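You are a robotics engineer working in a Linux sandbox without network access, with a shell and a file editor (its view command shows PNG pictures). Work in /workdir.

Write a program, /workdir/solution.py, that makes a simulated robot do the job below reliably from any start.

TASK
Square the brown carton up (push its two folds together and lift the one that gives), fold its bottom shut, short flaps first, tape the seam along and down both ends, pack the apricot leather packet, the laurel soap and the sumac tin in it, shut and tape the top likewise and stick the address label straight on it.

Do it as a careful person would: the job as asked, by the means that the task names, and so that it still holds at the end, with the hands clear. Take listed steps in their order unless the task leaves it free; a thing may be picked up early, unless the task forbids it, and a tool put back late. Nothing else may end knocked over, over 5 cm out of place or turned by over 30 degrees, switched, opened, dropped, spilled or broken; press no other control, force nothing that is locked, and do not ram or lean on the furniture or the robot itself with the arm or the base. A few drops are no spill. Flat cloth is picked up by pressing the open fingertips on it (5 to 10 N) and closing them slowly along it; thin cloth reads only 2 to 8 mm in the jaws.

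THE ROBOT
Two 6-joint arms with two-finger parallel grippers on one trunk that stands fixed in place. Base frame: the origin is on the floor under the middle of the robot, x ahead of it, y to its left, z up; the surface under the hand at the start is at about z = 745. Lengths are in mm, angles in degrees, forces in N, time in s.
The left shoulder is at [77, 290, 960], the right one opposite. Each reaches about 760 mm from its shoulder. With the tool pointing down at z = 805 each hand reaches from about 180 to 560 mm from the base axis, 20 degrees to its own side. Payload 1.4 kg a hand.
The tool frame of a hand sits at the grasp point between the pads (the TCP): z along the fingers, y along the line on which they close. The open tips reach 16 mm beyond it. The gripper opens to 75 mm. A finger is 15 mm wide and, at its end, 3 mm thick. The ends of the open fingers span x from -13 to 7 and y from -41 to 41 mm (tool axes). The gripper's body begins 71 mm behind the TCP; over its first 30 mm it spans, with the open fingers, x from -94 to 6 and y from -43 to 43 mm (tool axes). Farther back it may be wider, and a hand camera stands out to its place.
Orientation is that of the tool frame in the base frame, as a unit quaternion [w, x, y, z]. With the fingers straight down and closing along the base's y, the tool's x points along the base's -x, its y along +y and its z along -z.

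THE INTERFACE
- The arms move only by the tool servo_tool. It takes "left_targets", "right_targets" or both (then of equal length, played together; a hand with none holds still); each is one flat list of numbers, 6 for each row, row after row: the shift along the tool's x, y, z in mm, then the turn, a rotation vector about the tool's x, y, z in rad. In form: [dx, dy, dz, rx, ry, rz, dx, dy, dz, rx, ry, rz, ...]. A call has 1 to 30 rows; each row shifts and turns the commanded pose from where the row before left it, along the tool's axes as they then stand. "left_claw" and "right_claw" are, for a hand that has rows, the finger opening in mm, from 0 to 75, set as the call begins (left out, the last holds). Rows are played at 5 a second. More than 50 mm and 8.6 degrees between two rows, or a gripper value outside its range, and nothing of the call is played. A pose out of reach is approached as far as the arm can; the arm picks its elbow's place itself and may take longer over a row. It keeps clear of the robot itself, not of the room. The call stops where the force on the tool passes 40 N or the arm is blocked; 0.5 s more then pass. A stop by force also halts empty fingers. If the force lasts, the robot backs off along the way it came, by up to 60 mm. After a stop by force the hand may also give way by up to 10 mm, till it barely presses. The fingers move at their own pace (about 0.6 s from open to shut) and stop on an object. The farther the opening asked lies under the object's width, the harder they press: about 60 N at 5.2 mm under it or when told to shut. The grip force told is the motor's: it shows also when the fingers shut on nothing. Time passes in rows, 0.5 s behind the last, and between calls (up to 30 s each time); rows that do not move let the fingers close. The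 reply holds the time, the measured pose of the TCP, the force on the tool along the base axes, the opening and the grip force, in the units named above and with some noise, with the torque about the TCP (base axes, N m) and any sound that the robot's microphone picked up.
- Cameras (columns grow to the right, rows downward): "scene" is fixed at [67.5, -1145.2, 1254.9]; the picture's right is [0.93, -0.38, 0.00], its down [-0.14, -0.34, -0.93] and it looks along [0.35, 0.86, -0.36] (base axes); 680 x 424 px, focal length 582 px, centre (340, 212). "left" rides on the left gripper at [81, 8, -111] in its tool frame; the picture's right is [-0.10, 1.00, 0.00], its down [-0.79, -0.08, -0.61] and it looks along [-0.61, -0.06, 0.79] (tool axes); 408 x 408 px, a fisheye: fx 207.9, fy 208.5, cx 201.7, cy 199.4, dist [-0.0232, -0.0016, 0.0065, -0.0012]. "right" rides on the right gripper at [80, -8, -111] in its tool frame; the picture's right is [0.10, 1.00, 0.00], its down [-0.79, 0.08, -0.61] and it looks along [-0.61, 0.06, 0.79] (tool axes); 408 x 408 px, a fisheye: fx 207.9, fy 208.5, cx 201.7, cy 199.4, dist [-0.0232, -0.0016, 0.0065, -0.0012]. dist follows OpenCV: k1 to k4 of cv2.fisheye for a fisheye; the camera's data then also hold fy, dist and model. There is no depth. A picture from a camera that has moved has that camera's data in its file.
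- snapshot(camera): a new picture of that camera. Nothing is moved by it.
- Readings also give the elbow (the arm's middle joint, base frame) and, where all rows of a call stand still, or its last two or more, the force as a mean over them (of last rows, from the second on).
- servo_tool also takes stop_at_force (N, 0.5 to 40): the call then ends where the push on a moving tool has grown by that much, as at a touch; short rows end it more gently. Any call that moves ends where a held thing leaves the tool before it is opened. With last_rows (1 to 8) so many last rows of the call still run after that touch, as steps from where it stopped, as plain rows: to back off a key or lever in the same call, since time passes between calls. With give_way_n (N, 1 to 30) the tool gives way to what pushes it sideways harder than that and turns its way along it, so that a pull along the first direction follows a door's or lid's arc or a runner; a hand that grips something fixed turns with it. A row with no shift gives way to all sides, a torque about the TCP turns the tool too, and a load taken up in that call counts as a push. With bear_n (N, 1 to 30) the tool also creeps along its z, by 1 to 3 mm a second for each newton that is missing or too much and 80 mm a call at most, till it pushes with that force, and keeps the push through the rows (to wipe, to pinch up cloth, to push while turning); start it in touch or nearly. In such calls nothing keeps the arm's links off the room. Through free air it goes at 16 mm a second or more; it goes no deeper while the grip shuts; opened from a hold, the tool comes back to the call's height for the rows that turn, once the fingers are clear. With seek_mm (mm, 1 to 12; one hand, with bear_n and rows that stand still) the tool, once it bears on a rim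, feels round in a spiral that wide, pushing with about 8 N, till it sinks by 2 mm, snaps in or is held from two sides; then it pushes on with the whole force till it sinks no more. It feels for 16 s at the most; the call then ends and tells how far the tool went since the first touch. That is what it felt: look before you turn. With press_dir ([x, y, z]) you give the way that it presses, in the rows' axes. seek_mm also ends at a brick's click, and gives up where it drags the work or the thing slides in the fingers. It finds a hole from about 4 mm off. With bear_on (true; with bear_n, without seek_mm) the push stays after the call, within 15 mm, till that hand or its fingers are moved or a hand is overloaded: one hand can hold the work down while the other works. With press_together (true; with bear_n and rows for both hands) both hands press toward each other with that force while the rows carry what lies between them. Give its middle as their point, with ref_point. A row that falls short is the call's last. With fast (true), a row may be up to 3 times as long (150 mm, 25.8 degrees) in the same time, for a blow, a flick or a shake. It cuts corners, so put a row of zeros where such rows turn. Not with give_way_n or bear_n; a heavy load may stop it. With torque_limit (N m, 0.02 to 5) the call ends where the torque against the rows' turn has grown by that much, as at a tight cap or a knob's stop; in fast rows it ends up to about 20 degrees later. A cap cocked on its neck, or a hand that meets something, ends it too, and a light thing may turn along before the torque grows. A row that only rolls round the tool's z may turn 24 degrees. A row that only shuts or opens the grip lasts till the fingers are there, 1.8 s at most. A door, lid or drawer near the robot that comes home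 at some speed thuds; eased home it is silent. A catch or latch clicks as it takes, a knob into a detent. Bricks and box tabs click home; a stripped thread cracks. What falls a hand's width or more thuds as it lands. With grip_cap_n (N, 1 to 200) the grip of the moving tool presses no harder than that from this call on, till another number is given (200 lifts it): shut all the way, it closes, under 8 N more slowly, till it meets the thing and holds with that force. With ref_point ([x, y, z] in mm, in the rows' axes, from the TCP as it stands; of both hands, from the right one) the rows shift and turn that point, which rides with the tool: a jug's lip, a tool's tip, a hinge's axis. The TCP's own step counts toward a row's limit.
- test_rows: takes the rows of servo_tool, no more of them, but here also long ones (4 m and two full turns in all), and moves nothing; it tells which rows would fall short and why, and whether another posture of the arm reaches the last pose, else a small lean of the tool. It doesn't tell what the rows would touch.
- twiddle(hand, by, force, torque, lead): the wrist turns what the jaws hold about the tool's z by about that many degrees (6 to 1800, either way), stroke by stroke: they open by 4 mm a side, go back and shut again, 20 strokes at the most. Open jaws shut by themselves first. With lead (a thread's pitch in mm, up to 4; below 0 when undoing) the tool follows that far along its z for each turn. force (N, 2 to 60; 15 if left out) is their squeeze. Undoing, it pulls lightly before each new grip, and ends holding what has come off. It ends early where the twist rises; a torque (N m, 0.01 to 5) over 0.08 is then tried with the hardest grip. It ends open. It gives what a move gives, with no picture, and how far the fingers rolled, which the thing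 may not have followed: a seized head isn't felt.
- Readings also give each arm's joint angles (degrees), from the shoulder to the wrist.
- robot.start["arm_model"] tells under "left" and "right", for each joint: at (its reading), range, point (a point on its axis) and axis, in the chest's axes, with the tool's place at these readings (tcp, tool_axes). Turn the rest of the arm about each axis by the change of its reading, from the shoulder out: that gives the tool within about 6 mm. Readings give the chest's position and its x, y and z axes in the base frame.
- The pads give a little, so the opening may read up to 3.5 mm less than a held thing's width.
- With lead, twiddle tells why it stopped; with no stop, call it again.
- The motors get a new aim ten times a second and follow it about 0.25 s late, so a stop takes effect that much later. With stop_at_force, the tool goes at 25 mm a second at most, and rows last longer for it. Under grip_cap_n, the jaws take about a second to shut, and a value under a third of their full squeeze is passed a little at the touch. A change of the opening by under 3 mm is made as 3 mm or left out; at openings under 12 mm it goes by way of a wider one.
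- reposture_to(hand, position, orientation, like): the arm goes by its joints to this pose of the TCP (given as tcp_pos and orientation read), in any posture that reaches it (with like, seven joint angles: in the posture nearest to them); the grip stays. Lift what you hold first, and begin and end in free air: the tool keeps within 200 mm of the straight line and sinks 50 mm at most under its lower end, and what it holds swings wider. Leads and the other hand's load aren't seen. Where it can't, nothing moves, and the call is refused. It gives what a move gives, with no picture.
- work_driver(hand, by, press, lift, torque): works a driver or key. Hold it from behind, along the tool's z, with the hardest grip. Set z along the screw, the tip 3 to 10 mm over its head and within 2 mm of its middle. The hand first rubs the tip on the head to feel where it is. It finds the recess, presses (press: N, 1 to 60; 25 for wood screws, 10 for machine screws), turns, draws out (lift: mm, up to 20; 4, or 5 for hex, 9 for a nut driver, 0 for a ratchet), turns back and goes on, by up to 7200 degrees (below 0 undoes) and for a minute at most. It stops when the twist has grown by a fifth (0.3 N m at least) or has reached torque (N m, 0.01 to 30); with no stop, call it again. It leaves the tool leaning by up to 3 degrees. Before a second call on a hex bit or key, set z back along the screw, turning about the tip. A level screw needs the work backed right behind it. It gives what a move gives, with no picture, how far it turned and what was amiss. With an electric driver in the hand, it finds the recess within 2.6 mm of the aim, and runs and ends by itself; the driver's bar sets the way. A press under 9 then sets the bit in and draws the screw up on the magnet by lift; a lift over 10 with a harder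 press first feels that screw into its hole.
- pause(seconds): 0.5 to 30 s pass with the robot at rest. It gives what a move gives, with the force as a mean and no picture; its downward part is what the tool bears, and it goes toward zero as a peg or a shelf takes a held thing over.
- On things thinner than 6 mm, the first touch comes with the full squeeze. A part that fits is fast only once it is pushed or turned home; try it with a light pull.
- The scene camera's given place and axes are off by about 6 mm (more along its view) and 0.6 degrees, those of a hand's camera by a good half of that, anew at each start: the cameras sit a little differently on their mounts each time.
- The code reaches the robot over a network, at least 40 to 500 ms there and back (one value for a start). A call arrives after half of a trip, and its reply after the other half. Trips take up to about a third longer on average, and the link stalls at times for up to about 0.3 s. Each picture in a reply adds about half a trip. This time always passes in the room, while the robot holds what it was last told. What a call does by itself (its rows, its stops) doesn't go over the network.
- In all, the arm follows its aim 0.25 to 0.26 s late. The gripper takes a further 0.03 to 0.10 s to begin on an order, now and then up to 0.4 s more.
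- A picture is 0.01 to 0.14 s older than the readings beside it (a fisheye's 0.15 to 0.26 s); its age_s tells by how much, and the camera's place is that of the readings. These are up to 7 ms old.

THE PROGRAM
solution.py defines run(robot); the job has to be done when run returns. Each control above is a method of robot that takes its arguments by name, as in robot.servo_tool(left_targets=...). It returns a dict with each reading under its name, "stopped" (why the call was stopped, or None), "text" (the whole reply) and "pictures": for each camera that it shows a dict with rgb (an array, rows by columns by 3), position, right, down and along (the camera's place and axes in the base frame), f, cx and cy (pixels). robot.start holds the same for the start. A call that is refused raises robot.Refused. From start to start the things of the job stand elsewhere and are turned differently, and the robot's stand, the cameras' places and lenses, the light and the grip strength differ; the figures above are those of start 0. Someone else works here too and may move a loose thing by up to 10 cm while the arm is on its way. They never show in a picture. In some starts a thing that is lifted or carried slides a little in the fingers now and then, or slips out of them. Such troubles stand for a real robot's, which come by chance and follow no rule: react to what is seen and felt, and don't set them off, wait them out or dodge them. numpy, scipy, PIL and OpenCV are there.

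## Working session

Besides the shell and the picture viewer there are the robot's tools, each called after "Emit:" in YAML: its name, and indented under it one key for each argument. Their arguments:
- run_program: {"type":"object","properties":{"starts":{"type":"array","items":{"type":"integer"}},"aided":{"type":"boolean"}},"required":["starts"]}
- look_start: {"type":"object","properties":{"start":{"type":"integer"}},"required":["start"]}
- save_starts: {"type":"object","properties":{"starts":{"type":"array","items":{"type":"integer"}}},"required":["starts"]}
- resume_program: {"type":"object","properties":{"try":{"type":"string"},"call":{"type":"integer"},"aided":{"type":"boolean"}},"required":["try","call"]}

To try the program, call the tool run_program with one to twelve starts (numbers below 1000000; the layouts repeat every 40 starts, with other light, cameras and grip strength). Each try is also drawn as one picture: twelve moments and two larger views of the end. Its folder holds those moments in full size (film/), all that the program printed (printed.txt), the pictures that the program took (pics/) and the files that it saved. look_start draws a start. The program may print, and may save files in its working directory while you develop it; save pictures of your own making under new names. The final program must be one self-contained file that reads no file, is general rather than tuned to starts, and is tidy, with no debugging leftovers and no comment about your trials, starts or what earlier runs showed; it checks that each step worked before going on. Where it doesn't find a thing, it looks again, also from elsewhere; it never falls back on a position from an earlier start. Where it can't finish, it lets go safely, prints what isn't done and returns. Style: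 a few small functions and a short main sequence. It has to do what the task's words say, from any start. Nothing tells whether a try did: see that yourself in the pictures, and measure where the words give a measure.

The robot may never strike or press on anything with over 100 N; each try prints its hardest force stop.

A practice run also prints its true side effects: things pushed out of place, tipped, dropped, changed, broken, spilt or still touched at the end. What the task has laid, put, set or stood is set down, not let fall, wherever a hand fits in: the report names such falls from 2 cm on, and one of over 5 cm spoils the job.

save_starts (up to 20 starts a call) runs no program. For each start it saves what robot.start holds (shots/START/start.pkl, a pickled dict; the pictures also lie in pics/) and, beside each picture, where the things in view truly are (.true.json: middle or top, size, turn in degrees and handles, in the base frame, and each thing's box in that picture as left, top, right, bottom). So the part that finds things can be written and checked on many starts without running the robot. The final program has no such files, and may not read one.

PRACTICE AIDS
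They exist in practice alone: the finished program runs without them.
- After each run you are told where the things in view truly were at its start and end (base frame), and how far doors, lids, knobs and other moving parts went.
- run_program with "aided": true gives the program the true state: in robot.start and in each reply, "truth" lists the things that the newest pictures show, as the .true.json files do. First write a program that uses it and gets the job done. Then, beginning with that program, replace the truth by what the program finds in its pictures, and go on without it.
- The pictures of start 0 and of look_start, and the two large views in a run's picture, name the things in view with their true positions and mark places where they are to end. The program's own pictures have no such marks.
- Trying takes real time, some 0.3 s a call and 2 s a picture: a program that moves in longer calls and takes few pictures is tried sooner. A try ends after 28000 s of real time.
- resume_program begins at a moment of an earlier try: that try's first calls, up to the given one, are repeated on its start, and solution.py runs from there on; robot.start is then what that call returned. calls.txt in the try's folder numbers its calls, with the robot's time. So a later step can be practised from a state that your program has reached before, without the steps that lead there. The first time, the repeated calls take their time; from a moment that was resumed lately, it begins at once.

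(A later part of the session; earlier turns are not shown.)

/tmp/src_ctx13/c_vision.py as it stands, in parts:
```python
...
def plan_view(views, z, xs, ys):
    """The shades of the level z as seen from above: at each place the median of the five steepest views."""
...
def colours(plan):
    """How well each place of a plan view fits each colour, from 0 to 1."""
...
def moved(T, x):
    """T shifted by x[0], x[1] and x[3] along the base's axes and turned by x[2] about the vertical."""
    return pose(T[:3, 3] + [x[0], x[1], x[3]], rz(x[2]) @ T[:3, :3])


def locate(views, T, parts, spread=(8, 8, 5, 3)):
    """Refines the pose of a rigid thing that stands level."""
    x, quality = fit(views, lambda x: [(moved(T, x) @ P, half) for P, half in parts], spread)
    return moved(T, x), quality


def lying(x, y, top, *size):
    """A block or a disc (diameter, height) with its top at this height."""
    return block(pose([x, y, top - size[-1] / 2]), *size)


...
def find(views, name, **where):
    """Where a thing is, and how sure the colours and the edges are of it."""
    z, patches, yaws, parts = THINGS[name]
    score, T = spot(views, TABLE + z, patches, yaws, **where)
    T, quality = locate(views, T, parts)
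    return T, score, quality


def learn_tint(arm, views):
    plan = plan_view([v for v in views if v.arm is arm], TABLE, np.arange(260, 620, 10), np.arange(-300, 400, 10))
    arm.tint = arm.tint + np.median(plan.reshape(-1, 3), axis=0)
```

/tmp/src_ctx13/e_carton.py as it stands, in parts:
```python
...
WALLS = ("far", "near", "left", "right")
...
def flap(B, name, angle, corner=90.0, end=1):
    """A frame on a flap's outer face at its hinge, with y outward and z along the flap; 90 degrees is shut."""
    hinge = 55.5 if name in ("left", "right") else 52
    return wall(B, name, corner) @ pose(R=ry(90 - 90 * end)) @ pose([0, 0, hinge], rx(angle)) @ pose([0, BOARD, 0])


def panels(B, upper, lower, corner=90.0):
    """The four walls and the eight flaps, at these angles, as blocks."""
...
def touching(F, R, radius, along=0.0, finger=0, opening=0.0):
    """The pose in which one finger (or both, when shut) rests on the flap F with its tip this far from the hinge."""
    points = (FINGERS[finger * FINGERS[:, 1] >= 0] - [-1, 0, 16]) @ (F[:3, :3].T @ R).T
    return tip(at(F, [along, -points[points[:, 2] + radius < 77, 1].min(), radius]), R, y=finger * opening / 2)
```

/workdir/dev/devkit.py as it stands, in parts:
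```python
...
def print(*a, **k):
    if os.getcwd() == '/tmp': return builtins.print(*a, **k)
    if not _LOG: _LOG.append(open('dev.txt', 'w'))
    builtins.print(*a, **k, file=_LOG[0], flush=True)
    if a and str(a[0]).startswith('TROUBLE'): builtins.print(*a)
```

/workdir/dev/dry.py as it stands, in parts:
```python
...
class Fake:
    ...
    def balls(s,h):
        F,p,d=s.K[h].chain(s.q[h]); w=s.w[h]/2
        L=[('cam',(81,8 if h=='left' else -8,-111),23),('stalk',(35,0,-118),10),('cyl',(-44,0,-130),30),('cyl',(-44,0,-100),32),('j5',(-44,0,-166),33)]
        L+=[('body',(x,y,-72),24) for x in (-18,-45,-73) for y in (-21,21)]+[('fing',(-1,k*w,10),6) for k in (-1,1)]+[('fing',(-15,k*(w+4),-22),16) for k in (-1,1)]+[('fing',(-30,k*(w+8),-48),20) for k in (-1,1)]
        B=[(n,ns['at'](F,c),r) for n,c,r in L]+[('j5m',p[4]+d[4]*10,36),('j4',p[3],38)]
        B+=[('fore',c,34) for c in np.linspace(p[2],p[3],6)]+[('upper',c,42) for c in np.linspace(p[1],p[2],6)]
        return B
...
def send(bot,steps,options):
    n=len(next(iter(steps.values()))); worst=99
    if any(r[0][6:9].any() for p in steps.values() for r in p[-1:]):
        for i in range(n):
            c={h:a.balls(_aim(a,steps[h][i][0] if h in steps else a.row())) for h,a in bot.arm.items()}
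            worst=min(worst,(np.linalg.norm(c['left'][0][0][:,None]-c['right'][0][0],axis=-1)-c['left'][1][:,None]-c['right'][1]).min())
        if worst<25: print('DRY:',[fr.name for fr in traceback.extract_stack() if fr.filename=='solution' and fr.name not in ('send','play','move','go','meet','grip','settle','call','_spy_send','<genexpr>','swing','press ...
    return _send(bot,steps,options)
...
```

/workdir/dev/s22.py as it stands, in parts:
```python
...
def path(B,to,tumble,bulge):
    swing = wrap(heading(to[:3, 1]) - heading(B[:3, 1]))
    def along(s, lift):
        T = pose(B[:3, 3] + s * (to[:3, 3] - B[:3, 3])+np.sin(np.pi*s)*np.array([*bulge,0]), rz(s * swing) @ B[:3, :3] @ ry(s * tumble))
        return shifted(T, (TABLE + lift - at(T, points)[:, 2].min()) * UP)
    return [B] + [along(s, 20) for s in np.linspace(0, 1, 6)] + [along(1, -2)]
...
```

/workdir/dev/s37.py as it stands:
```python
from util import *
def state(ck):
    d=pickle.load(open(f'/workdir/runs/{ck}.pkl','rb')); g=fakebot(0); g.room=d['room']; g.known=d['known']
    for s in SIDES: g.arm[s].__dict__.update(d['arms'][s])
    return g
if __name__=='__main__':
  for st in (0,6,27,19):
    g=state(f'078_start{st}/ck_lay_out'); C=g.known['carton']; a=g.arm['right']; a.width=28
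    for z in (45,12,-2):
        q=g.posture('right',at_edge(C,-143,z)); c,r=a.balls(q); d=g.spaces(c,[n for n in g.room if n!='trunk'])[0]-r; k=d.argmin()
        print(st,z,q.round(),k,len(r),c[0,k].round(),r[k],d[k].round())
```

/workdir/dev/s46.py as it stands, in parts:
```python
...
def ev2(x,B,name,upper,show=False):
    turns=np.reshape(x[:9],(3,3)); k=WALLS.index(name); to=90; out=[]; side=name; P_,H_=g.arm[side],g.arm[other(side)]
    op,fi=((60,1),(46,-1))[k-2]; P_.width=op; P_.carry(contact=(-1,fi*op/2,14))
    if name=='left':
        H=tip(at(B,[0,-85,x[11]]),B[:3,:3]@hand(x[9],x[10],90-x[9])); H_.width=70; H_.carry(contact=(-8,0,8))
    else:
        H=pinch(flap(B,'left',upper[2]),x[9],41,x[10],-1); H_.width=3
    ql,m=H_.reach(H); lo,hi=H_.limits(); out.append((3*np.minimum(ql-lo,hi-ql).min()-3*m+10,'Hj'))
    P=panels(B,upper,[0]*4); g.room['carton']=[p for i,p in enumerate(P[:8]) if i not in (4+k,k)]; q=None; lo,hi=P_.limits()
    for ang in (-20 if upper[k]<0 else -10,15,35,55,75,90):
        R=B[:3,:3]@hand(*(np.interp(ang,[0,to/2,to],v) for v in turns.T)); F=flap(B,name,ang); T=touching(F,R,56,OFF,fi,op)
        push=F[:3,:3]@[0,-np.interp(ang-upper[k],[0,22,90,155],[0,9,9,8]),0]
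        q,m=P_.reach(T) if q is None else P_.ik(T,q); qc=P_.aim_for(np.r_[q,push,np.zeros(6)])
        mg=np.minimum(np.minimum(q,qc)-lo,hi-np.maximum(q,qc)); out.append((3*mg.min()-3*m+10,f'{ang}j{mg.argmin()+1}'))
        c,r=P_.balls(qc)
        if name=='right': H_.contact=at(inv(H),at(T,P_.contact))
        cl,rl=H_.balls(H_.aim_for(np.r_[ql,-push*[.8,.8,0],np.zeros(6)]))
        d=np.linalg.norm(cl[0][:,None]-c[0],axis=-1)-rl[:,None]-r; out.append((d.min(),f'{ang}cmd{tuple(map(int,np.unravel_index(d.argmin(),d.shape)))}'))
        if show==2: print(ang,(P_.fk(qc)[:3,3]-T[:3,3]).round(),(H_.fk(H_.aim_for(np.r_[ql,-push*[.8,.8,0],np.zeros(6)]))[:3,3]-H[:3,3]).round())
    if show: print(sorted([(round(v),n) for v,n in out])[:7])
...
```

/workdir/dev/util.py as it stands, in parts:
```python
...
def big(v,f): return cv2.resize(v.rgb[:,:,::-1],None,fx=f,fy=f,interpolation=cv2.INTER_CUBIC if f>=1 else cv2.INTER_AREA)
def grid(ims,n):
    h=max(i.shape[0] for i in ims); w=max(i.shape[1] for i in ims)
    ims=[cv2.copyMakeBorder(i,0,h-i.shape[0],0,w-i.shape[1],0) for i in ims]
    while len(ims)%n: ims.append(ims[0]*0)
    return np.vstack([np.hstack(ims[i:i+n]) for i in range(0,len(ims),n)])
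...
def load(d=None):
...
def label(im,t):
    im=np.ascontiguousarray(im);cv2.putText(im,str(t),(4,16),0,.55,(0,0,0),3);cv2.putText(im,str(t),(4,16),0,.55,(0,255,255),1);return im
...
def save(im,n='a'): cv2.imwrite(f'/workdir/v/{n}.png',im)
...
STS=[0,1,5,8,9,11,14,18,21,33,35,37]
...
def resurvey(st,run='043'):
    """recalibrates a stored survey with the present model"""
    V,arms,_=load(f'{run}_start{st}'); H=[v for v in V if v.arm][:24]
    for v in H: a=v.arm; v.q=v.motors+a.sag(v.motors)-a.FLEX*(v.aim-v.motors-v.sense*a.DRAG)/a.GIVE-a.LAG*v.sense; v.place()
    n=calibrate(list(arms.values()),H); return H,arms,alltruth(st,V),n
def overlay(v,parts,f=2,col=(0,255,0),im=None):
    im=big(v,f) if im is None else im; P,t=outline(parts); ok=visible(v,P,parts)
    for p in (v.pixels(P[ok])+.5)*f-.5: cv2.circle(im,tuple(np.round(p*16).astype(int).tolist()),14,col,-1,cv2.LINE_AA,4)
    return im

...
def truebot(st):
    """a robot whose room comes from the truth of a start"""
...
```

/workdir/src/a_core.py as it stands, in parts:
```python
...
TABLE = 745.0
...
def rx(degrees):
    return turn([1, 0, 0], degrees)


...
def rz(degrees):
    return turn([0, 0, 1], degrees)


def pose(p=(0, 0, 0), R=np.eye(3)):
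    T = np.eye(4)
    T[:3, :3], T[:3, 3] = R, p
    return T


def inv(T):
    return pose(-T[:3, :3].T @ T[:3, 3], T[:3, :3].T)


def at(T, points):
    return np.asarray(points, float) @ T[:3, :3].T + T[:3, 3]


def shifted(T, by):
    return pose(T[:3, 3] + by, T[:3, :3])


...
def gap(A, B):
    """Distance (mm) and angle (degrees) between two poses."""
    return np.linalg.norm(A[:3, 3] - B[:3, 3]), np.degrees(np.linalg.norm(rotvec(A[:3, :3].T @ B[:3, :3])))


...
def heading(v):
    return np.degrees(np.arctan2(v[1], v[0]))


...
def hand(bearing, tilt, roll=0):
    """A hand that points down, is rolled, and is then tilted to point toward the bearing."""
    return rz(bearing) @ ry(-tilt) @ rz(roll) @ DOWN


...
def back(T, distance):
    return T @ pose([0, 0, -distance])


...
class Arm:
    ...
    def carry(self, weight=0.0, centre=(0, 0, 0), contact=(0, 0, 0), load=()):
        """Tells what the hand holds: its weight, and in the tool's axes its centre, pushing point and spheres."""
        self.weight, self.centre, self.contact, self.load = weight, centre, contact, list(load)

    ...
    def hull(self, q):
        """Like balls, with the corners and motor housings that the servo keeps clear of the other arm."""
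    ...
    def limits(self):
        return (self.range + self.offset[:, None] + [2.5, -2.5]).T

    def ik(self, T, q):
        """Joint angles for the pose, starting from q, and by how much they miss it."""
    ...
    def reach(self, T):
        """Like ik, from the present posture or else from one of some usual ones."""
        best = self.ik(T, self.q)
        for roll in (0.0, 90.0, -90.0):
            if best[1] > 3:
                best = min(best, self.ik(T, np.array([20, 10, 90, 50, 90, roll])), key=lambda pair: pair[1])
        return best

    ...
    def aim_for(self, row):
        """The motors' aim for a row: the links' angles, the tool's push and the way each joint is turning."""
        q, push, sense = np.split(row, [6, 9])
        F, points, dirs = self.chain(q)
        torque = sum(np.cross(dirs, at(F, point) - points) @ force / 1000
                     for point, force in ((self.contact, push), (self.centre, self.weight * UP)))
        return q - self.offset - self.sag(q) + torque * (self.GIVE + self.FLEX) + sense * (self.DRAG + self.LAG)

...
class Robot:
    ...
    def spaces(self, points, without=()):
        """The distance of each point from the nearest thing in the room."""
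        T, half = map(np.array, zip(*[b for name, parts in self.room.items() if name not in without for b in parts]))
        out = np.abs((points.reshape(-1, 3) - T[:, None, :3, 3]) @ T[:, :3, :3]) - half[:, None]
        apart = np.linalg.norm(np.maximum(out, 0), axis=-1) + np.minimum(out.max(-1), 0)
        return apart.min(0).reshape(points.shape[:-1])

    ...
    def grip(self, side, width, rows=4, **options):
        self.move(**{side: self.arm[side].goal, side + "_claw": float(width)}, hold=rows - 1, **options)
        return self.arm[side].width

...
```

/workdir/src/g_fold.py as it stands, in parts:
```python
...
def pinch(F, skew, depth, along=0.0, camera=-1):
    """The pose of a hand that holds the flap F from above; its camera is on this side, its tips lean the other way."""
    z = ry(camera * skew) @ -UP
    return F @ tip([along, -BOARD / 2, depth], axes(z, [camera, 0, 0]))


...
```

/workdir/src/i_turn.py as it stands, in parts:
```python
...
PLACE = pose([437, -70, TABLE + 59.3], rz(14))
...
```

View /workdir/v/a.png

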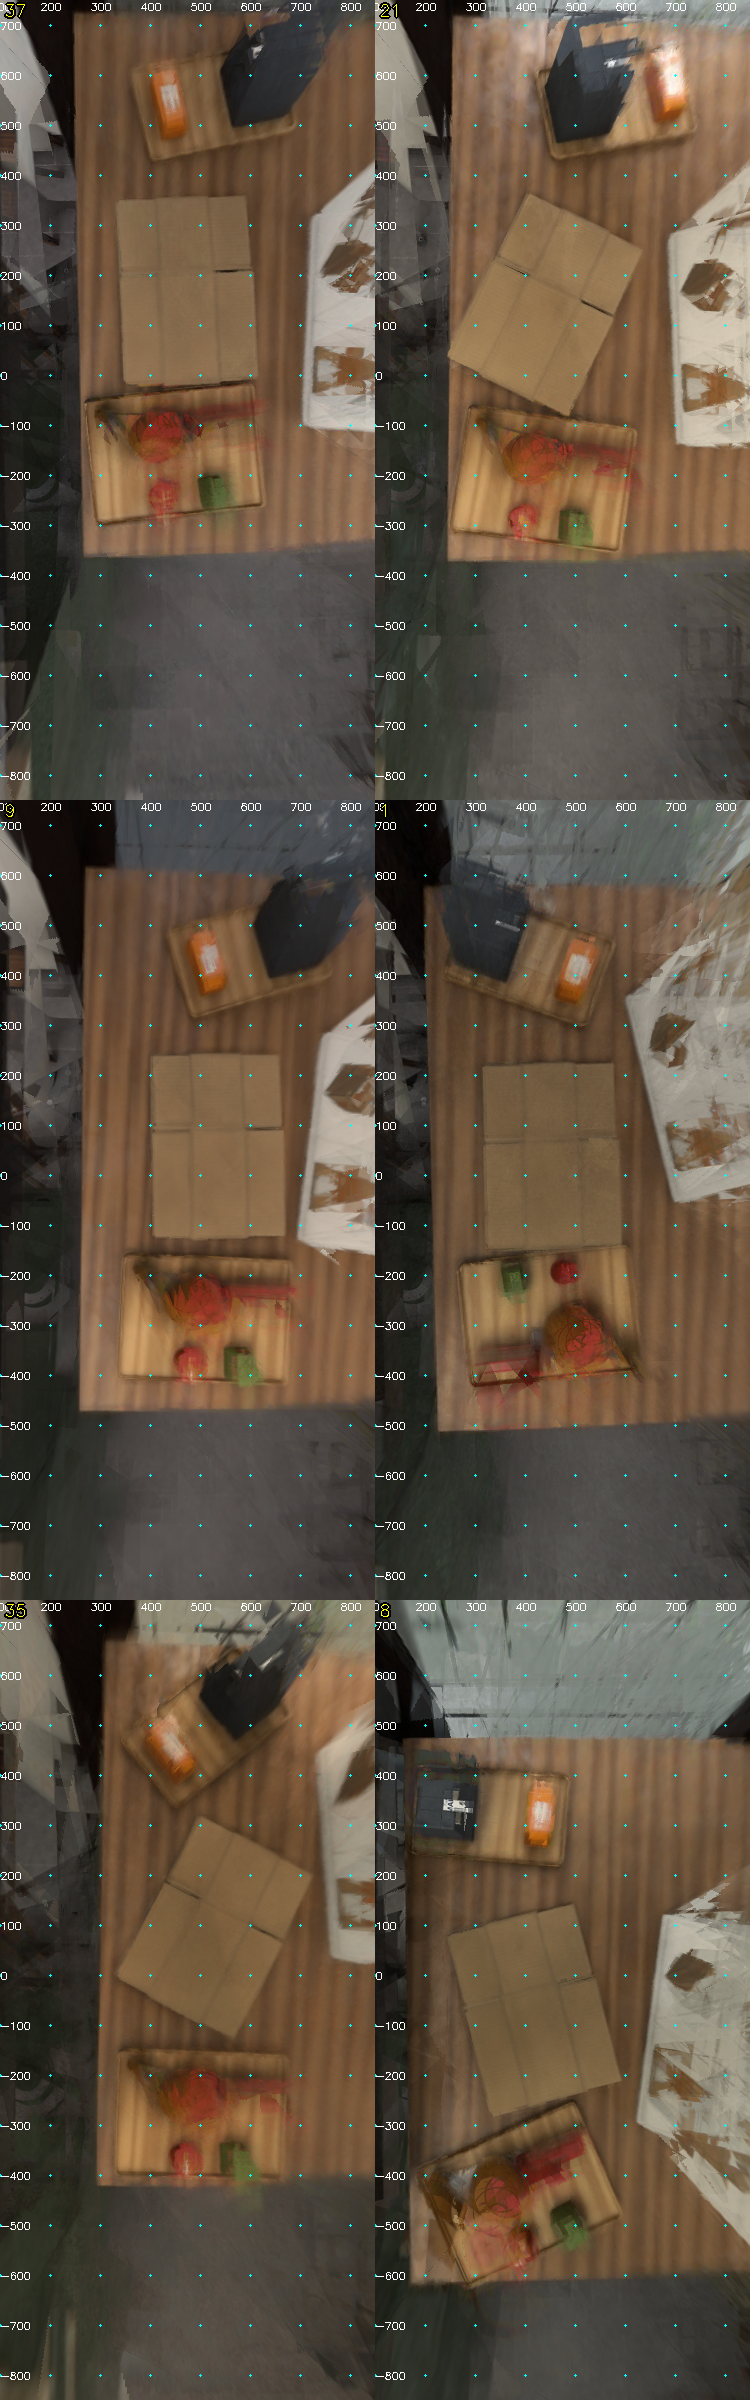

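```bash
cd /workdir
cd dev; sed -i 's/c={h:a.balls(_aim/c={h:a.hull(_aim/; s/if worst<25:/if worst<6:/' dry.py
cat > s45.py <<'E'
from s37 import *
g=truebot(14)
for n in ('packet','soap','tin','gun','label','carton','stand'): g.room.pop(n)
L,Rr=g.arm['left'],g.arm['right']
def ev(x,B,name,upper,hold,cam,show=False):
    turns=np.reshape(x[:9],(3,3)); skew,along,off,bent=x[9:13]; k=WALLS.index(name); to=166-8*k; out=[]
    upper=list(upper); upper[WALLS.index(hold)]+=bent
    L.width=3; Rr.width=0; Rr.carry(contact=(-1,0,14))
    H=pinch(flap(B,hold,upper[WALLS.index(hold)]),skew,41,along,cam); ql,m=L.reach(H); lo,hi=L.limits(); out.append((3*np.minimum(ql-lo,hi-ql).min()-3*m,'Lj'))
    q2,m=L.ik(back(H,60),ql); out.append((3*np.minimum(q2-lo,hi-q2).min()-3*m+5,'Lj2'))
    P=panels(B,upper,[0]*4); g.room['carton']=[p for i,p in enumerate(P[:8]) if i not in (4+k,4+WALLS.index(hold))]
    L.width=34; c,r=L.balls(ql); out.append(((g.spaces(c)-r).min()+8,'Lroom')); L.width=3
    g.room['carton']=[p for i,p in enumerate(P[:8]) if i not in (4+k,k)]; q=None; lo,hi=Rr.limits()
    for ang in (-10,15,35,55,75,100,130,to):
        yaw,tilt,lean=(np.interp(ang,[0,to/2,to],v) for v in turns.T)
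        R=B[:3,:3]@rx(lean)@hand(yaw,tilt); F=flap(B,name,ang); T=touching(F,R,56,off)
        push=F[:3,:3]@[0,-np.interp(ang,[0,22,90,155],[0,6,6,4.5]),0]
        q,m=Rr.reach(T) if q is None else Rr.ik(T,q); qc=Rr.aim_for(np.r_[q,push,np.zeros(6)])
        mg=np.minimum(np.minimum(q,qc)-lo,hi-np.maximum(q,qc)); out.append((3*mg.min()-3*m,f'{ang}j{mg.argmin()+1}'))
        c,r=Rr.balls(q); d=(g.spaces(c,('trunk',))-r)[0]; out.append((d.min()+10,f'{ang}room{d.argmin()}'))
        c,r=Rr.balls(qc); out.append(((g.spaces(c,[n for n in g.room if n!='trunk'])-r).min()+10,f'{ang}trunk'))
        c,r=Rr.hull(qc)
        L.contact=at(inv(H),at(T,Rr.contact)); cl,rl=L.hull(L.aim_for(np.r_[ql,-push*[.8,.8,0],np.zeros(6)]))
        d=np.linalg.norm(cl[0][:,None]-c[0],axis=-1)-rl[:,None]-r; out.append((d.min(),f'{ang}cmd{tuple(map(int,np.unravel_index(d.argmin(),d.shape)))}'))
    if show: print(sorted([(round(v),n) for v,n in out])[:8])
    v=np.array([o[0] for o in out]); return -3*np.log(np.exp(-np.clip(v,-200,80)/3).sum())
TALL=pose([388,-72,TABLE+130.5],rz(12.5)); LOW=shifted(PLACE,[-5,0,0])
far=[4,50,0,13,19,0,0,30,0,43,24,9,0]
near=lambda b:([-20,4,-5]*3+[-15,-95,-30,b],[20,22,22]*3+[45,95,30,0])
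fb=([-20,35,-15,-20,15,-15,-20,25,-15,20,-50,-25,0],[20,50,15,20,30,15,20,40,15,48,50,25,0])
CASES={'farb':(far,fb,TALL,'far',(0,0,-27,0),'near',1),'fart':(far,fb,LOW,'far',(0,0,0,0),'near',1),
 'nearb':([0,10,0]*3+[20,0,9,0],near(0),TALL,'near',(98,0,-24,0),'left',-1),'neart':([0,10,0]*3+[20,0,9,0],near(-8),LOW,'near',(98,0,0,0),'left',-1)}
if __name__=='__main__':
  for key in sys.argv[1:]:
    x0,(lo,hi),*rest=CASES[key]; x0=np.array(x0,float); print(key); ev(x0,*rest,True)
    f=lambda x:ev(x,*rest)-0.03*np.abs(x-x0)[:9].sum()
    for seed,al in enumerate((-60,70) if 'near' in key else (10,)):
        x=x0.copy(); x[10]=al; best=f(x); rng=np.random.default_rng(seed)
        for sc in np.geomspace(1,.12,800):
            y=np.clip(x+sc*rng.normal(0,[10,10,10]*3+[12,30,10,5])*(rng.random(13)<.35),lo,hi); v=f(y)
            if v>best: best,x=v,y
        print(x.round(),round(best)); ev(x,*rest,True)
E
export OMP_NUM_THREADS=1 OPENBLAS_NUM_THREADS=1; (python3 s45.py neart fart > /tmp/o1.txt &  python3 s45.py nearb farb > /tmp/o2.txt; wait); cat /tmp/o1.txt /tmp/o2.txt
```

```text
neart
[(-68, '55cmd(47, 46)'), (-62, '35cmd(47, 46)'), (-56, '15cmd(45, 46)'), (-45, '130cmd(6, 46)'), (-44, '75cmd(47, 46)'), (-32, '100cmd(8, 46)'), (-30, '158cmd(6, 46)'), (-17, '-10cmd(46, 46)')]
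[ -8.   7.  22.   2.  10.   6.   1.   4.  14.  45. -95.   4.  -8.] 18
[(23, '158cmd(47, 49)'), (23, '158room10'), (26, '130cmd(47, 49)'), (27, '130room6'), (28, '-10cmd(47, 39)'), (30, '15cmd(40, 38)'), (31, 'Lroom'), (32, '100cmd(47, 49)')]
[-0. 17. 16.  4. 22. 10.  1.  4. 11. 15. 75. 11. -8.] 29
[(35, '130room10'), (35, '158room6'), (36, '100room6'), (38, '158cmd(0, 46)'), (39, '130cmd(0, 46)'), (41, '35cmd(37, 42)'), (41, '75room6'), (42, 'Lj2')]
fart
[(15, '35cmd(47, 44)'), (16, 'Lroom'), (17, '15cmd(47, 44)'), (21, '55cmd(47, 44)'), (22, '166cmd(47, 49)'), (23, '130cmd(47, 48)'), (24, '100cmd(47, 48)'), (24, '100room0')]
[ 6. 43.  4. 12. 15.  2. -0. 25.  2. 47. 12.  7.  0.] 19
[(21, 'Lroom'), (27, '100room0'), (28, '166cmd(47, 49)'), (28, '35cmd(21, 0)'), (29, '130cmd(47, 49)'), (29, '130room6'), (29, '166room10'), (30, '-10room0')]
nearb
[(-5, '35cmd(47, 46)'), (-5, '55cmd(47, 46)'), (1, '130cmd(36, 46)'), (4, '158cmd(36, 46)'), (5, '15cmd(47, 46)'), (6, '75cmd(47, 46)'), (15, '100cmd(8, 46)'), (38, '15j4')]
[ -2.  12.  14.   1.   9.  -3.   3.   4.  -2.  45. -95.   1.   0.] 38
[(43, '130cmd(13, 39)'), (45, '130room6'), (45, '158room6'), (46, '100room6'), (47, '100cmd(12, 38)'), (47, '158cmd(13, 39)'), (48, 'Lroom'), (52, '-10cmd(36, 38)')]
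[ 0. 10.  8.  1. 22.  4.  3. 10. 11. 10. 88. 23.  0.] 43
[(46, '158room7'), (50, '130room6'), (50, 'Lroom'), (54, '100cmd(0, 46)'), (54, '100room6'), (54, '130cmd(0, 46)'), (56, 'Lj2'), (58, '15j4')]
farb
[(20, '35cmd(47, 44)'), (22, '15cmd(47, 44)'), (24, '100room0'), (26, '55cmd(47, 44)'), (29, '130room6'), (30, '100cmd(47, 48)'), (30, '130cmd(47, 48)'), (30, '75cmd(47, 48)')]
[ 6. 44.  9. 13. 15.  2.  0. 25.  2. 46. 34. -8.  0.] 31
[(34, 'Lroom'), (39, '100room0'), (40, '130room0'), (40, '35cmd(21, 0)'), (41, '55cmd(23, 0)'), (42, '-10room0'), (43, '100cmd(47, 49)'), (44, '130cmd(47, 49)')]
```

```bash
cd /workdir/dev; cat > s42.py <<'E'
from s45 import *
for key,xs in (('nearb',[[0,10,10]*3+[20,0,9,0],[0,10,8]*3+[15,70,9,0],[0,10,8]*3+[15,40,9,0],[0,10,8]*3+[40,-70,9,0],[0,12,10,0,18,10,0,8,10,15,75,9,0]]),
  ('neart',[[0,10,10]*3+[15,75,9,-7],[0,12,10,0,18,10,0,8,10,15,75,9,-7],[0,12,10,0,18,10,0,8,10,15,75,9,-3],[0,15,14,0,20,10,0,5,11,15,75,9,-7],[0,15,14,0,20,10,0,5,11,15,75,9,0]]),
  ('fart',[[4,50,0,13,19,0,0,30,0,43,12,9,0],[6,46,4,12,17,2,0,28,2,46,12,9,0]]),('farb',[[6,46,4,12,17,2,0,28,2,46,12,9,0],[6,46,4,12,17,2,0,28,2,46,24,9,0]])):
    for x in xs: print(key,x,end=' '); ev(np.array(x,float),*CASES[key][2:],True)
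E
python3 s42.py | cut -c1-210
```

```text
nearb [0, 10, 10, 0, 10, 10, 0, 10, 10, 20, 0, 9, 0] [(32, '130room10'), (32, '158room10'), (33, '100room8'), (33, '35cmd(47, 46)'), (34, '55cmd(47, 46)'), (38, '130cmd(36, 46)'), (39, '158cmd(36, 46)'), (40, '
nearb [0, 10, 8, 0, 10, 8, 0, 10, 8, 15, 70, 9, 0] [(35, '130room10'), (35, '158room10'), (37, '100room8'), (43, '75room6'), (46, '55cmd(36, 42)'), (50, 'Lroom'), (52, '15j4'), (52, '35cmd(36, 42)')]
nearb [0, 10, 8, 0, 10, 8, 0, 10, 8, 15, 40, 9, 0] [(35, '130room10'), (35, '158room10'), (37, '100room8'), (42, '55cmd(36, 42)'), (43, '130cmd(36, 46)'), (43, '75room6'), (45, '100cmd(36, 46)'), (47, '35cmd(36
nearb [0, 10, 8, 0, 10, 8, 0, 10, 8, 40, -70, 9, 0] [(23, '-10cmd(47, 46)'), (35, '130room10'), (35, '158room10'), (37, '100room8'), (41, '15cmd(8, 38)'), (43, '75room6'), (46, '158cmd(47, 44)'), (48, '100cmd(1
nearb [0, 12, 10, 0, 18, 10, 0, 8, 10, 15, 75, 9, 0] [(32, '130room10'), (32, '158room10'), (34, '100room8'), (40, '75room6'), (50, '55room6'), (50, 'Lroom'), (60, '35room6'), (60, '55cmd(36, 42)')]
neart [0, 10, 10, 0, 10, 10, 0, 10, 10, 15, 75, 9, -7] [(22, '35cmd(37, 42)'), (22, '55cmd(36, 42)'), (26, '100cmd(37, 46)'), (31, '75cmd(37, 46)'), (32, '130room10'), (32, '158room10'), (32, 'Lj2'), (33, '100r
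neart [0, 12, 10, 0, 18, 10, 0, 8, 10, 15, 75, 9, -7] [(28, '35cmd(37, 42)'), (32, '130room10'), (32, '158room10'), (32, 'Lj2'), (33, '55cmd(6, 42)'), (34, '100room8'), (34, '158cmd(0, 46)'), (37, '130cmd(0, 46
neart [0, 12, 10, 0, 18, 10, 0, 8, 10, 15, 75, 9, -3] [(-119, 'Lj2'), (22, '35cmd(37, 42)'), (25, '158cmd(0, 46)'), (27, '55cmd(6, 42)'), (28, '130cmd(0, 46)'), (31, '100cmd(37, 46)'), (32, '130room10'), (32, '
neart [0, 15, 14, 0, 20, 10, 0, 5, 11, 15, 75, 9, -7] [(31, '130room10'), (31, '158room10'), (32, 'Lj2'), (33, '100room8'), (36, '35cmd(37, 42)'), (39, '158cmd(0, 46)'), (39, '55cmd(6, 42)'), (39, '75room6')]
neart [0, 15, 14, 0, 20, 10, 0, 5, 11, 15, 75, 9, 0] [(-194, 'Lj2'), (11, 'Lj'), (24, '130cmd(0, 46)'), (24, '158cmd(0, 46)'), (25, '35cmd(37, 42)'), (29, '100cmd(37, 46)'), (29, '55cmd(37, 42)'), (31, '130room
fart [4, 50, 0, 13, 19, 0, 0, 30, 0, 43, 12, 9, 0] [(5, '35cmd(47, 44)'), (6, '15cmd(47, 44)'), (10, '166cmd(47, 49)'), (12, '55cmd(47, 44)'), (13, '130cmd(47, 48)'), (14, '100cmd(47, 48)'), (14, '75cmd(47, 48)
fart [6, 46, 4, 12, 17, 2, 0, 28, 2, 46, 12, 9, 0] [(22, 'Lroom'), (23, '100room0'), (26, '130room6'), (26, '166cmd(47, 49)'), (27, '166room10'), (27, '35cmd(47, 44)'), (28, '-10room0'), (28, '130cmd(47, 49)')]
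farb [6, 46, 4, 12, 17, 2, 0, 28, 2, 46, 12, 9, 0] [(23, '100room0'), (26, '130room6'), (27, '166room10'), (28, '-10room0'), (30, '15room0'), (31, '35cmd(21, 0)'), (32, '75room0'), (33, '35room0')]
farb [6, 46, 4, 12, 17, 2, 0, 28, 2, 46, 24, 9, 0] [(23, '100room0'), (26, '130room6'), (27, '166room10'), (28, '-10room0'), (30, '15room0'), (32, '75room0'), (33, '35room0'), (35, '55room0')]
```

```bash
cd /workdir/dev; cat > s51.py <<'E'
# list the see_box fits in logs: views, nominal state, quality
from s37 import *
import re,time
def boxes(run):
    """(name, views, known) for checkpoints that end with a see_box"""
    V=[v for v in load(run)[0] if v.arm]; d=sorted(glob.glob(f'/workdir/runs/{run}'))[0]
    for ck in ('stand_up','fold_bottom','turn_over','pack','fold_top'):
        if os.path.exists(f'{d}/ck_{ck}.pkl'):
            c=pickle.load(open(f'{d}/ck_{ck}.pkl','rb')); yield ck,[v for v in V if v.n<=c['n']][-4:],c['known']
if __name__=='__main__':
  rng=np.random.default_rng(1)
  for run in sys.argv[1:]:
    for ck,views,K in boxes(run):
        B=K['box']; out=[]
        for dist in (0,15,30,30,45,45,60,60,80,100):
            a=rng.uniform(0,6.3); B0=moved(B,[dist*np.cos(a),dist*np.sin(a),rng.normal(0,dist/8),0]); t=time.time()
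            parts=panels(np.eye(4),K['upper'],K['lower'],K['corner'])
            T,q=locate(views,B0,parts,(25,25,8,2)); out.append(f'{dist}:{gap(T,B)[0]:.0f}/{q:.2f}')
        print(run,ck,*out,round(time.time()-t,2))
E
export OMP_NUM_THREADS=1 OPENBLAS_NUM_THREADS=1; (python3 s51.py 082_start2 082_start14 > /tmp/o1.txt &  python3 s51.py 082_start12 082_start31 > /tmp/o2.txt; wait); cat /tmp/o1.txt /tmp/o2.txt; grep -h -A1 "fit" ../runs/082_start{2,12,13,14,31}/dev.txt | grep -o "\] 0\.[0-9]*$" | sort | uniq -c | tr '\n' ' '
```

```text
082_start2 stand_up 0:0/0.47 15:0/0.47 30:1/0.46 30:0/0.47 45:109/0.29 45:41/0.27 60:1/0.47 60:1/0.46 80:44/0.29 100:155/0.31 0.51
082_start2 fold_bottom 0:0/0.45 15:0/0.45 30:0/0.45 30:86/0.34 45:0/0.45 45:0/0.45 60:0/0.45 60:0/0.45 80:86/0.34 100:93/0.29 0.72
082_start2 turn_over 0:0/0.48 15:0/0.48 30:0/0.48 30:0/0.48 45:0/0.48 45:0/0.48 60:121/0.28 60:0/0.48 80:123/0.28 100:79/0.31 0.48
082_start2 pack 0:0/0.48 15:0/0.48 30:0/0.48 30:0/0.48 45:0/0.48 45:0/0.48 60:0/0.48 60:0/0.48 80:108/0.24 100:123/0.29 0.56
082_start2 fold_top 0:0/0.51 15:0/0.51 30:0/0.51 30:0/0.51 45:0/0.51 45:0/0.51 60:0/0.51 60:88/0.37 80:88/0.37 100:108/0.23 0.53
082_start14 stand_up 0:0/0.40 15:0/0.40 30:76/0.30 30:0/0.40 45:0/0.40 45:0/0.40 60:105/0.27 60:54/0.25 80:76/0.30 100:80/0.27 0.45
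082_start14 fold_bottom 0:0/0.40 15:0/0.39 30:0/0.39 30:0/0.40 45:82/0.30 45:87/0.31 60:0/0.40 60:83/0.30 80:64/0.29 100:87/0.31 0.56
082_start14 turn_over 0:0/0.47 15:0/0.47 30:0/0.46 30:0/0.46 45:0/0.46 45:0/0.46 60:112/0.27 60:56/0.29 80:111/0.29 100:134/0.28 0.51
082_start14 pack 0:0/0.46 15:0/0.46 30:0/0.46 30:0/0.46 45:0/0.46 45:0/0.46 60:59/0.32 60:59/0.32 80:62/0.27 100:105/0.26 0.45
082_start12 stand_up 0:0/0.39 15:1/0.39 30:80/0.33 30:0/0.39 45:80/0.33 45:1/0.39 60:85/0.27 60:80/0.31 80:45/0.31 100:98/0.25 0.57
082_start12 fold_bottom 0:0/0.41 15:0/0.41 30:0/0.41 30:80/0.33 45:0/0.41 45:0/0.41 60:83/0.25 60:0/0.41 80:80/0.33 100:93/0.28 0.72
082_start12 turn_over 0:0/0.42 15:0/0.42 30:0/0.42 30:0/0.42 45:108/0.29 45:0/0.42 60:108/0.29 60:0/0.42 80:128/0.28 100:98/0.29 0.45
082_start12 pack 0:0/0.43 15:0/0.43 30:0/0.43 30:0/0.43 45:0/0.43 45:0/0.43 60:0/0.43 60:0/0.43 80:132/0.26 100:151/0.29 0.54
082_start31 stand_up 0:75/0.32 15:75/0.31 30:0/0.45 30:0/0.45 45:75/0.31 45:0/0.45 60:59/0.28 60:85/0.32 80:75/0.31 100:121/0.29 0.5
082_start31 fold_bottom 0:0/0.42 15:0/0.42 30:77/0.31 30:0/0.43 45:0/0.42 45:0/0.42 60:102/0.24 60:69/0.30 80:86/0.32 100:85/0.32 0.55
082_start31 turn_over 0:0/0.48 15:1/0.48 30:0/0.48 30:0/0.48 45:0/0.48 45:0/0.48 60:110/0.28 60:123/0.30 80:134/0.28 100:140/0.27 0.45
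082_start31 pack 0:0/0.48 15:0/0.48 30:0/0.47 30:0/0.47 45:0/0.48 45:0/0.48 60:104/0.25 60:47/0.32 80:154/0.34 100:97/0.30 0.52
      1 ] 0.37       2 ] 0.38       2 ] 0.39       3 ] 0.4       2 ] 0.41       2 ] 0.42       4 ] 0.43       4 ] 0.45       1 ] 0.46       5 ] 0.47       8 ] 0.48       6 ] 0.49       3 ] 0.5       4 ] 0.51       2 ] 0.52       2 ] 0.53       1 ] 0.54       3 ] 0.56       5 ] 0.57       2 ] 0.58       4 ] 0.59       1 ] 0.6       3 ] 0.61       3 ] 0.62       2 ] 0.63       2 ] 0.64       2 ] 0.65       3 ] 0.66       2 ] 0.67       3 ] 0.68       1 ] 0.69       1 ] 0.7       2 ] 0.73       1 ] 0.74 
```

```bash
cd /workdir; grep -n "checkpoint fold_bottom" -A12 runs/082_start18/dev.txt | cut -c1-260; tail -8 runs/082_start18/calls.txt | cut -c1-200; grep -B8 -A6 "slipped" runs/082_start14/dev.txt | cut -c1-220; grep -h slid runs/082_start{2,12,13,14,31}/dev.txt | tr '\n' ' '
```

```text
55:checkpoint fold_bottom at call 239
56-239  l [ 324.   15. 1108.] e[0. 3. 2.] a0 P[-0.4 -0.2  0.7] w50 r [ 301. -127. 1104.] e[-0. -1. -3.] a1 P[-0.  -0.1  0.3] w70
57-     Bt-1
58-      fit [241, 243] [-3.5  2.7  2.5  1.1] 0.6
59-gun [ 480.7 -423.3  746.1] -2.0 1.37 0.6
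60-  call 252 STOP stopped in row 9 (right hand): the held thing left the tool; the commanded pose is now the measured one
61-TROUBLE what the right hand held has slipped out ['tape_bottom', 'take_gun', 'lift_gun', 'move', 'play', '<genexpr>', '_spy_send', 'send']
62-253 trouble l [ 323.   15. 1108.] e[0. 0. 0.] a0 P[0. 0. 0.] w50 r [ 418. -455.  883.] e[0. 0. 0.] a0 P[0. 0. 0.] w0
63-     e gun[ 452 -446  779]y6t0
246 528.5 s servo_tool
247 529.5 s servo_tool
248 530.3 s servo_tool
249 532.1 s servo_tool
250 534.3 s servo_tool
251 534.5 s snapshot
252 537.4 s servo_tool
253 537.5 s snapshot
      soap[439 -22 767]y-162t4 Lt-1
      fit [418, 421] [-0.2  0.4  0.  -4.1] 0.61
tin [ 441.8 -375.   740.9] 0.0 1.27 0.61
      fit [424] [ 8.   1.1  0.1 -3.8] 0.52
tin [ 445.8 -374.   741.2] 0.0 1.04 0.52
430 gripped l [ 377.  369. 1003.] e[-3.  1.  1.] a0 P[ 0.2 -0.2  0.4] w61 r [ 441. -371.  768.] e[ 1. -0.  1.] a0 P[-0.  -0.  -0.2] w53
     c tin[ 462 -363  763]y-93t0
  call 431 STOP stopped in row 4 (right hand): the held thing left the tool; the commanded pose is now the measured one
what the right hand held has slipped out
      fit [435, 437] [ 1.8 -1.1  0.  -4.3] 0.6
tin [ 428.9 -366.6  740.7] 0.0 1.22 0.6
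      fit [440] [ 4.7  1.1  0.1 -4. ] 0.51
tin [ 433.6 -365.5  741. ] 0.0 0.97 0.51
445 gripped l [ 381.  368. 1002.] e[ 1.  0. -0.] a0 P[ 0.2  0.1 -0.6] w61 r [ 427. -365.  769.] e[1. 0. 2.] a1 P[ 1.5 -0.3 -3. ] w57
     c tin[ 446 -357  763]y-87t0
slid [-0.4 -0.1] slid [-0.1 -0. ] slid [-0.7  2. ] slid [-0.   1.2] slid [-0.8  1.3] slid [-0.8  1.4] slid [-0.7  2.9] slid [0.1 1.3] slid [0.1 0.2] slid [0.4 6.5] slid [0.9 7.8] slid [0.9 7.9] slid [ 0.3 -1.5] slid [-0.3 -0.5] slid [-0.1 -0.9] slid [ 0.2 -0.9] slid [-0.4 -0.3] slid [-0.5 -0.6] slid [-0.5  0.5] slid [4.5 8.9] slid [-0.5 -0.4] slid [-0.2 -0.4] slid [-0.4  0.6] slid [-0.2  0.3] 
```

```bash
cd /workdir/dev; cat > s42.py <<'E'
from util import *
for st in STS:
    H,arms,T,n=resurvey(st)
    for a in arms.values(): a.tint=np.zeros(3); learn_tint(a,H)
    out=[st]
    for name,tn,off,size in (('gun','tape gun tray',(-21,37),(340,250)),('label','label tray',(0,-42),(180,300))):
        G=find(H,name)[0]; T0=G@pose([*off,0]); X,q=locate(H,T0,[lying(0,0,12,*size,12)],(8,8,3,3)); d=inv(T0)@X
        out+=[name,d[:3,3].round(),round(heading(d[:3,0]),1),round(q,2)]
    ys=np.arange(-900,900,4.0); z=G[2,3]
    wood=colours(plan_view(H,z,np.arange(330,700,8.0),ys))["wood"].mean(0); c=np.cumsum(wood-0.3)
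    print(*out,'edges',ys[c.argmin()],ys[c.argmax()],flush=True)
E
timeout 570 python3 s42.py
```

```text
0 gun [-16.  -5.  -2.] 0.0 0.46 label [-1. -4. -4.] -0.4 0.42 edges -632.0 452.0
1 gun [-15.  -2.  -2.] -0.2 0.45 label [ 3. -1. -4.] -0.2 0.44 edges -508.0 580.0
5 gun [-12.  -4.  -4.] -1.9 0.43 label [-0. -1.  0.] -0.2 0.45 edges -620.0 480.0
8 gun [-11.  -1.  -3.] 0.1 0.53 label [-0. -0. -3.] 0.4 0.53 edges -616.0 476.0
9 gun [-17.  -3.  -7.] 0.0 0.46 label [-2. -2.  2.] -0.6 0.4 edges -480.0 608.0
11 gun [-16.  -3.  -6.] -0.3 0.46 label [-3. -0.  1.] 1.2 0.4 edges -476.0 620.0
14 gun [-13.  -3.  -3.] -1.6 0.48 label [ 1. -5. -1.] -0.2 0.44 edges -628.0 460.0
18 gun [-13.  -4.  -5.] -0.8 0.38 label [ 0. -1. -1.] 0.0 0.41 edges -628.0 464.0
21 gun [-16.  -1.  -5.] 0.4 0.47 label [ 2. -5. -3.] -0.7 0.38 edges -380.0 572.0
33 gun [-11.  -3.  -5.] -0.5 0.43 label [-3. -1. -2.] 0.1 0.41 edges -528.0 568.0
35 gun [-16.  -3.  -5.] 0.0 0.47 label [-1.  1. -2.] -1.4 0.46 edges -428.0 668.0
37 gun [-15.  -1.  -5.] 0.1 0.44 label [-2. -2. -0.] -0.2 0.4 edges -368.0 736.0
```

```bash
cd /workdir; grep -n "checkpoint tape_top" -A40 runs/082_start2/dev.txt | cut -c1-250; grep -h "STOP" runs/07[6-9]*/dev.txt runs/08[0-2]*/dev.txt | grep -v "out of reach" | sed 's/call [0-9]*//' | cut -c1-130 | sort | uniq -c; cd dev; cat > s42.py <<'E'
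from util import *
d='/workdir/runs/082_start2'; F=pickle.load(open(d+'/fits.pkl','rb')); V={v.n:v for v in load(d)[0]}
ims=[]
for k in F[-1][0]:
    im=overlay(V[k],F[-1][1],2); im=overlay(V[k],F[-1][2],2,(0,0,255),im); ims.append(label(im[:600,50:750],k))
for v in V.values():
    if getattr(v,'tag','') in ('peeled','down','out','done') and v.arm and v.n>622: ims.append(label(big(v,2)[:600,50:750],f'{v.n} {v.tag}'))
save(cv2.resize(grid(ims,3),None,fx=.8,fy=.8,interpolation=cv2.INTER_AREA))
E
python3 s42.py
```

```text
260:checkpoint tape_top at call 622
261-622  l [406.  80. 914.] e[1. 1. 2.] a0 P[ 0.3 -0.6 -0.9] w75 r [ 318. -542.  839.] e[-1.  0.  1.] a0 P[ 0.7 -0.2 -1.1] w50
262-      fit [624, 626] [ 0.5  0.1  1.4 -0.4] 0.59
263-label [447.4 234.6 744.6] -107.0 1.1 0.59
264-grip [ 0.6  0.7 -0.4]
265-634 in l [408. 269. 830.] e[ 1. -0.  0.] a0 P[ 0.1  0.1 -0.1] w30 r [ 317. -543.  840.] e[-1. -1.  1.] a0 P[ 1.1 -0.2 -2.1] w50
266-637 peeled l [383. 276. 897.] e[ 0. -0.  2.] a0 P[ 0.7  0.2 -0.2] w0 r [ 317. -543.  840.] e[-1. -1.  2.] a0 P[ 1.1 -0.2 -2.1] w50
267-     label[407 250 871]y-111t32
268-      fit [644, 646] [ 0.5  4.3  0.4 -2.3] 0.38
269-      fit [644, 646] [-18.5  -2.1  -2.3   3.4] 0.56
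270-dip 16.0 0.37824484494132415 0.5585080854269482
271-651 touch l [389. -17. 890.] e[1. 0. 2.] a0 P[-1.   0.8  0.7] w0 r [420. -70. 974.] e[-1.  0. -0.] a0 P[ 0.1 -0.1  0.1] w50
272-     label[433 -16 875]y-76t17
273-653 down l [387. -16. 871.] e[1. 0. 5.] a1 P[ 0.9 -1.  -0.9] w0 r [421. -70. 974.] e[-1.  0. -0.] a0 P[ 0.1 -0.1  0.1] w50
274-     label[432 -15 866]y-75t8
275-659 press l [386. -16. 870.] e[ 1. -0.  4.] a1 P[ 0.9 -0.8 -0.9] w0 r [449. -17. 862.] e[-1.  1.  0.] a0 P[ 0.  -0.1 -6.1] w0
276-     C[ 450 -132  802]y-163t90 label[431 -15 866]y-75t6
277-661 open l [387. -16. 871.] e[ 1. -0.  5.] a1 P[ 1. -1. -1.] w10 r [449. -18. 860.] e[-1. -0. -1.] a0 P[-0.2 -0.1 -5.4] w0
278-     label[431 -15 864]y-75t0
279-664 out l [356.  -3. 872.] e[ 3. -1.  6.] a1 P[-0.7  0.3  0. ] w10 r [449. -17. 860.] e[-1.  1. -1.] a0 P[-0.1 -0.2 -5.3] w0
280-     label[431 -15 863]y-75t0
281-679 done l [ 381.  370. 1006.] e[1. 2. 4.] a1 P[ 0.9 -0.1 -3.2] w10 r [463. -12. 928.] e[-4.  4. -0.] a1 P[ 0.7 -0.5 -0.6] w14
282-     C[ 457 -118  802]y-161t90 label[434  -2 860]y-73t0
283-checkpoint stick_label at call 679
284-679  l [ 381.  370. 1006.] e[1. 2. 4.] a1 P[ 0.9 -0.1 -3.2] w10 r [463. -12. 928.] e[-4.  4. -0.] a1 P[ 0.7 -0.5 -0.6] w14
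285-view score 0.84 [ 48.  -8. 142.  28. 137. 103.]
286-view score 0.17 [  27.   47.   61.   53.   65. -107.]
287-view score 1.07 [ 30.  14. 108.  26. 115.  85.]
288-[{'name': 'address label', 'centre': [434.0, -2.0, 860.0], 'size': [62.0, 100.0, 0.0], 'yaw': -73.0, 'tilt': 0, 'foot_top_z': [859.0, 860.0]}]
289-checkpoint inspect at call 688
290-688  l [ 380.  369. 1005.] e[-0.  1.  3.] a0 P[ 0.6  0.  -2.2] w10 r [ 465. -105.  928.] e[ 0.  0. -2.] a1 P[-1.4 -0.6  2.1] w14
      1    STOP stopped in row 11 (left hand): the force on the tool passed its limit at 41 N (the readings are from after the stop); the 
      1    STOP stopped in row 3 (left hand): the force on the tool passed its limit at 41 N (the readings are from after the stop); the c
      2    STOP stopped in row 4 (right hand): the held thing left the tool; the commanded pose is now the measured one
      1    STOP stopped in row 5 (right hand): the force on the tool passed its limit at 40 N (the readings are from after the stop); the 
      6    STOP stopped in row 7 (left hand): the force on the tool passed its limit at 40 N (the readings are from after the stop); the c
      1    STOP stopped in row 7 (left hand): the force on the tool passed its limit at 42 N (the readings are from after the stop); the c
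      1    STOP stopped in row 7 (left hand): the force on the tool passed its limit at 43 N (the readings are from after the stop); the c
      1    STOP stopped in row 7 (left hand): the force on the tool passed its limit at 46 N (the readings are from after the stop); the c
      1    STOP stopped in row 7 (left hand): the force on the tool passed its limit at 47 N (the readings are from after the stop); the c
      1    STOP stopped in row 7 (left hand): the force on the tool passed its limit at 49 N (the readings are from after the stop); the c
      1    STOP stopped in row 9 (right hand): the held thing left the tool; the commanded pose is now the measured one
```

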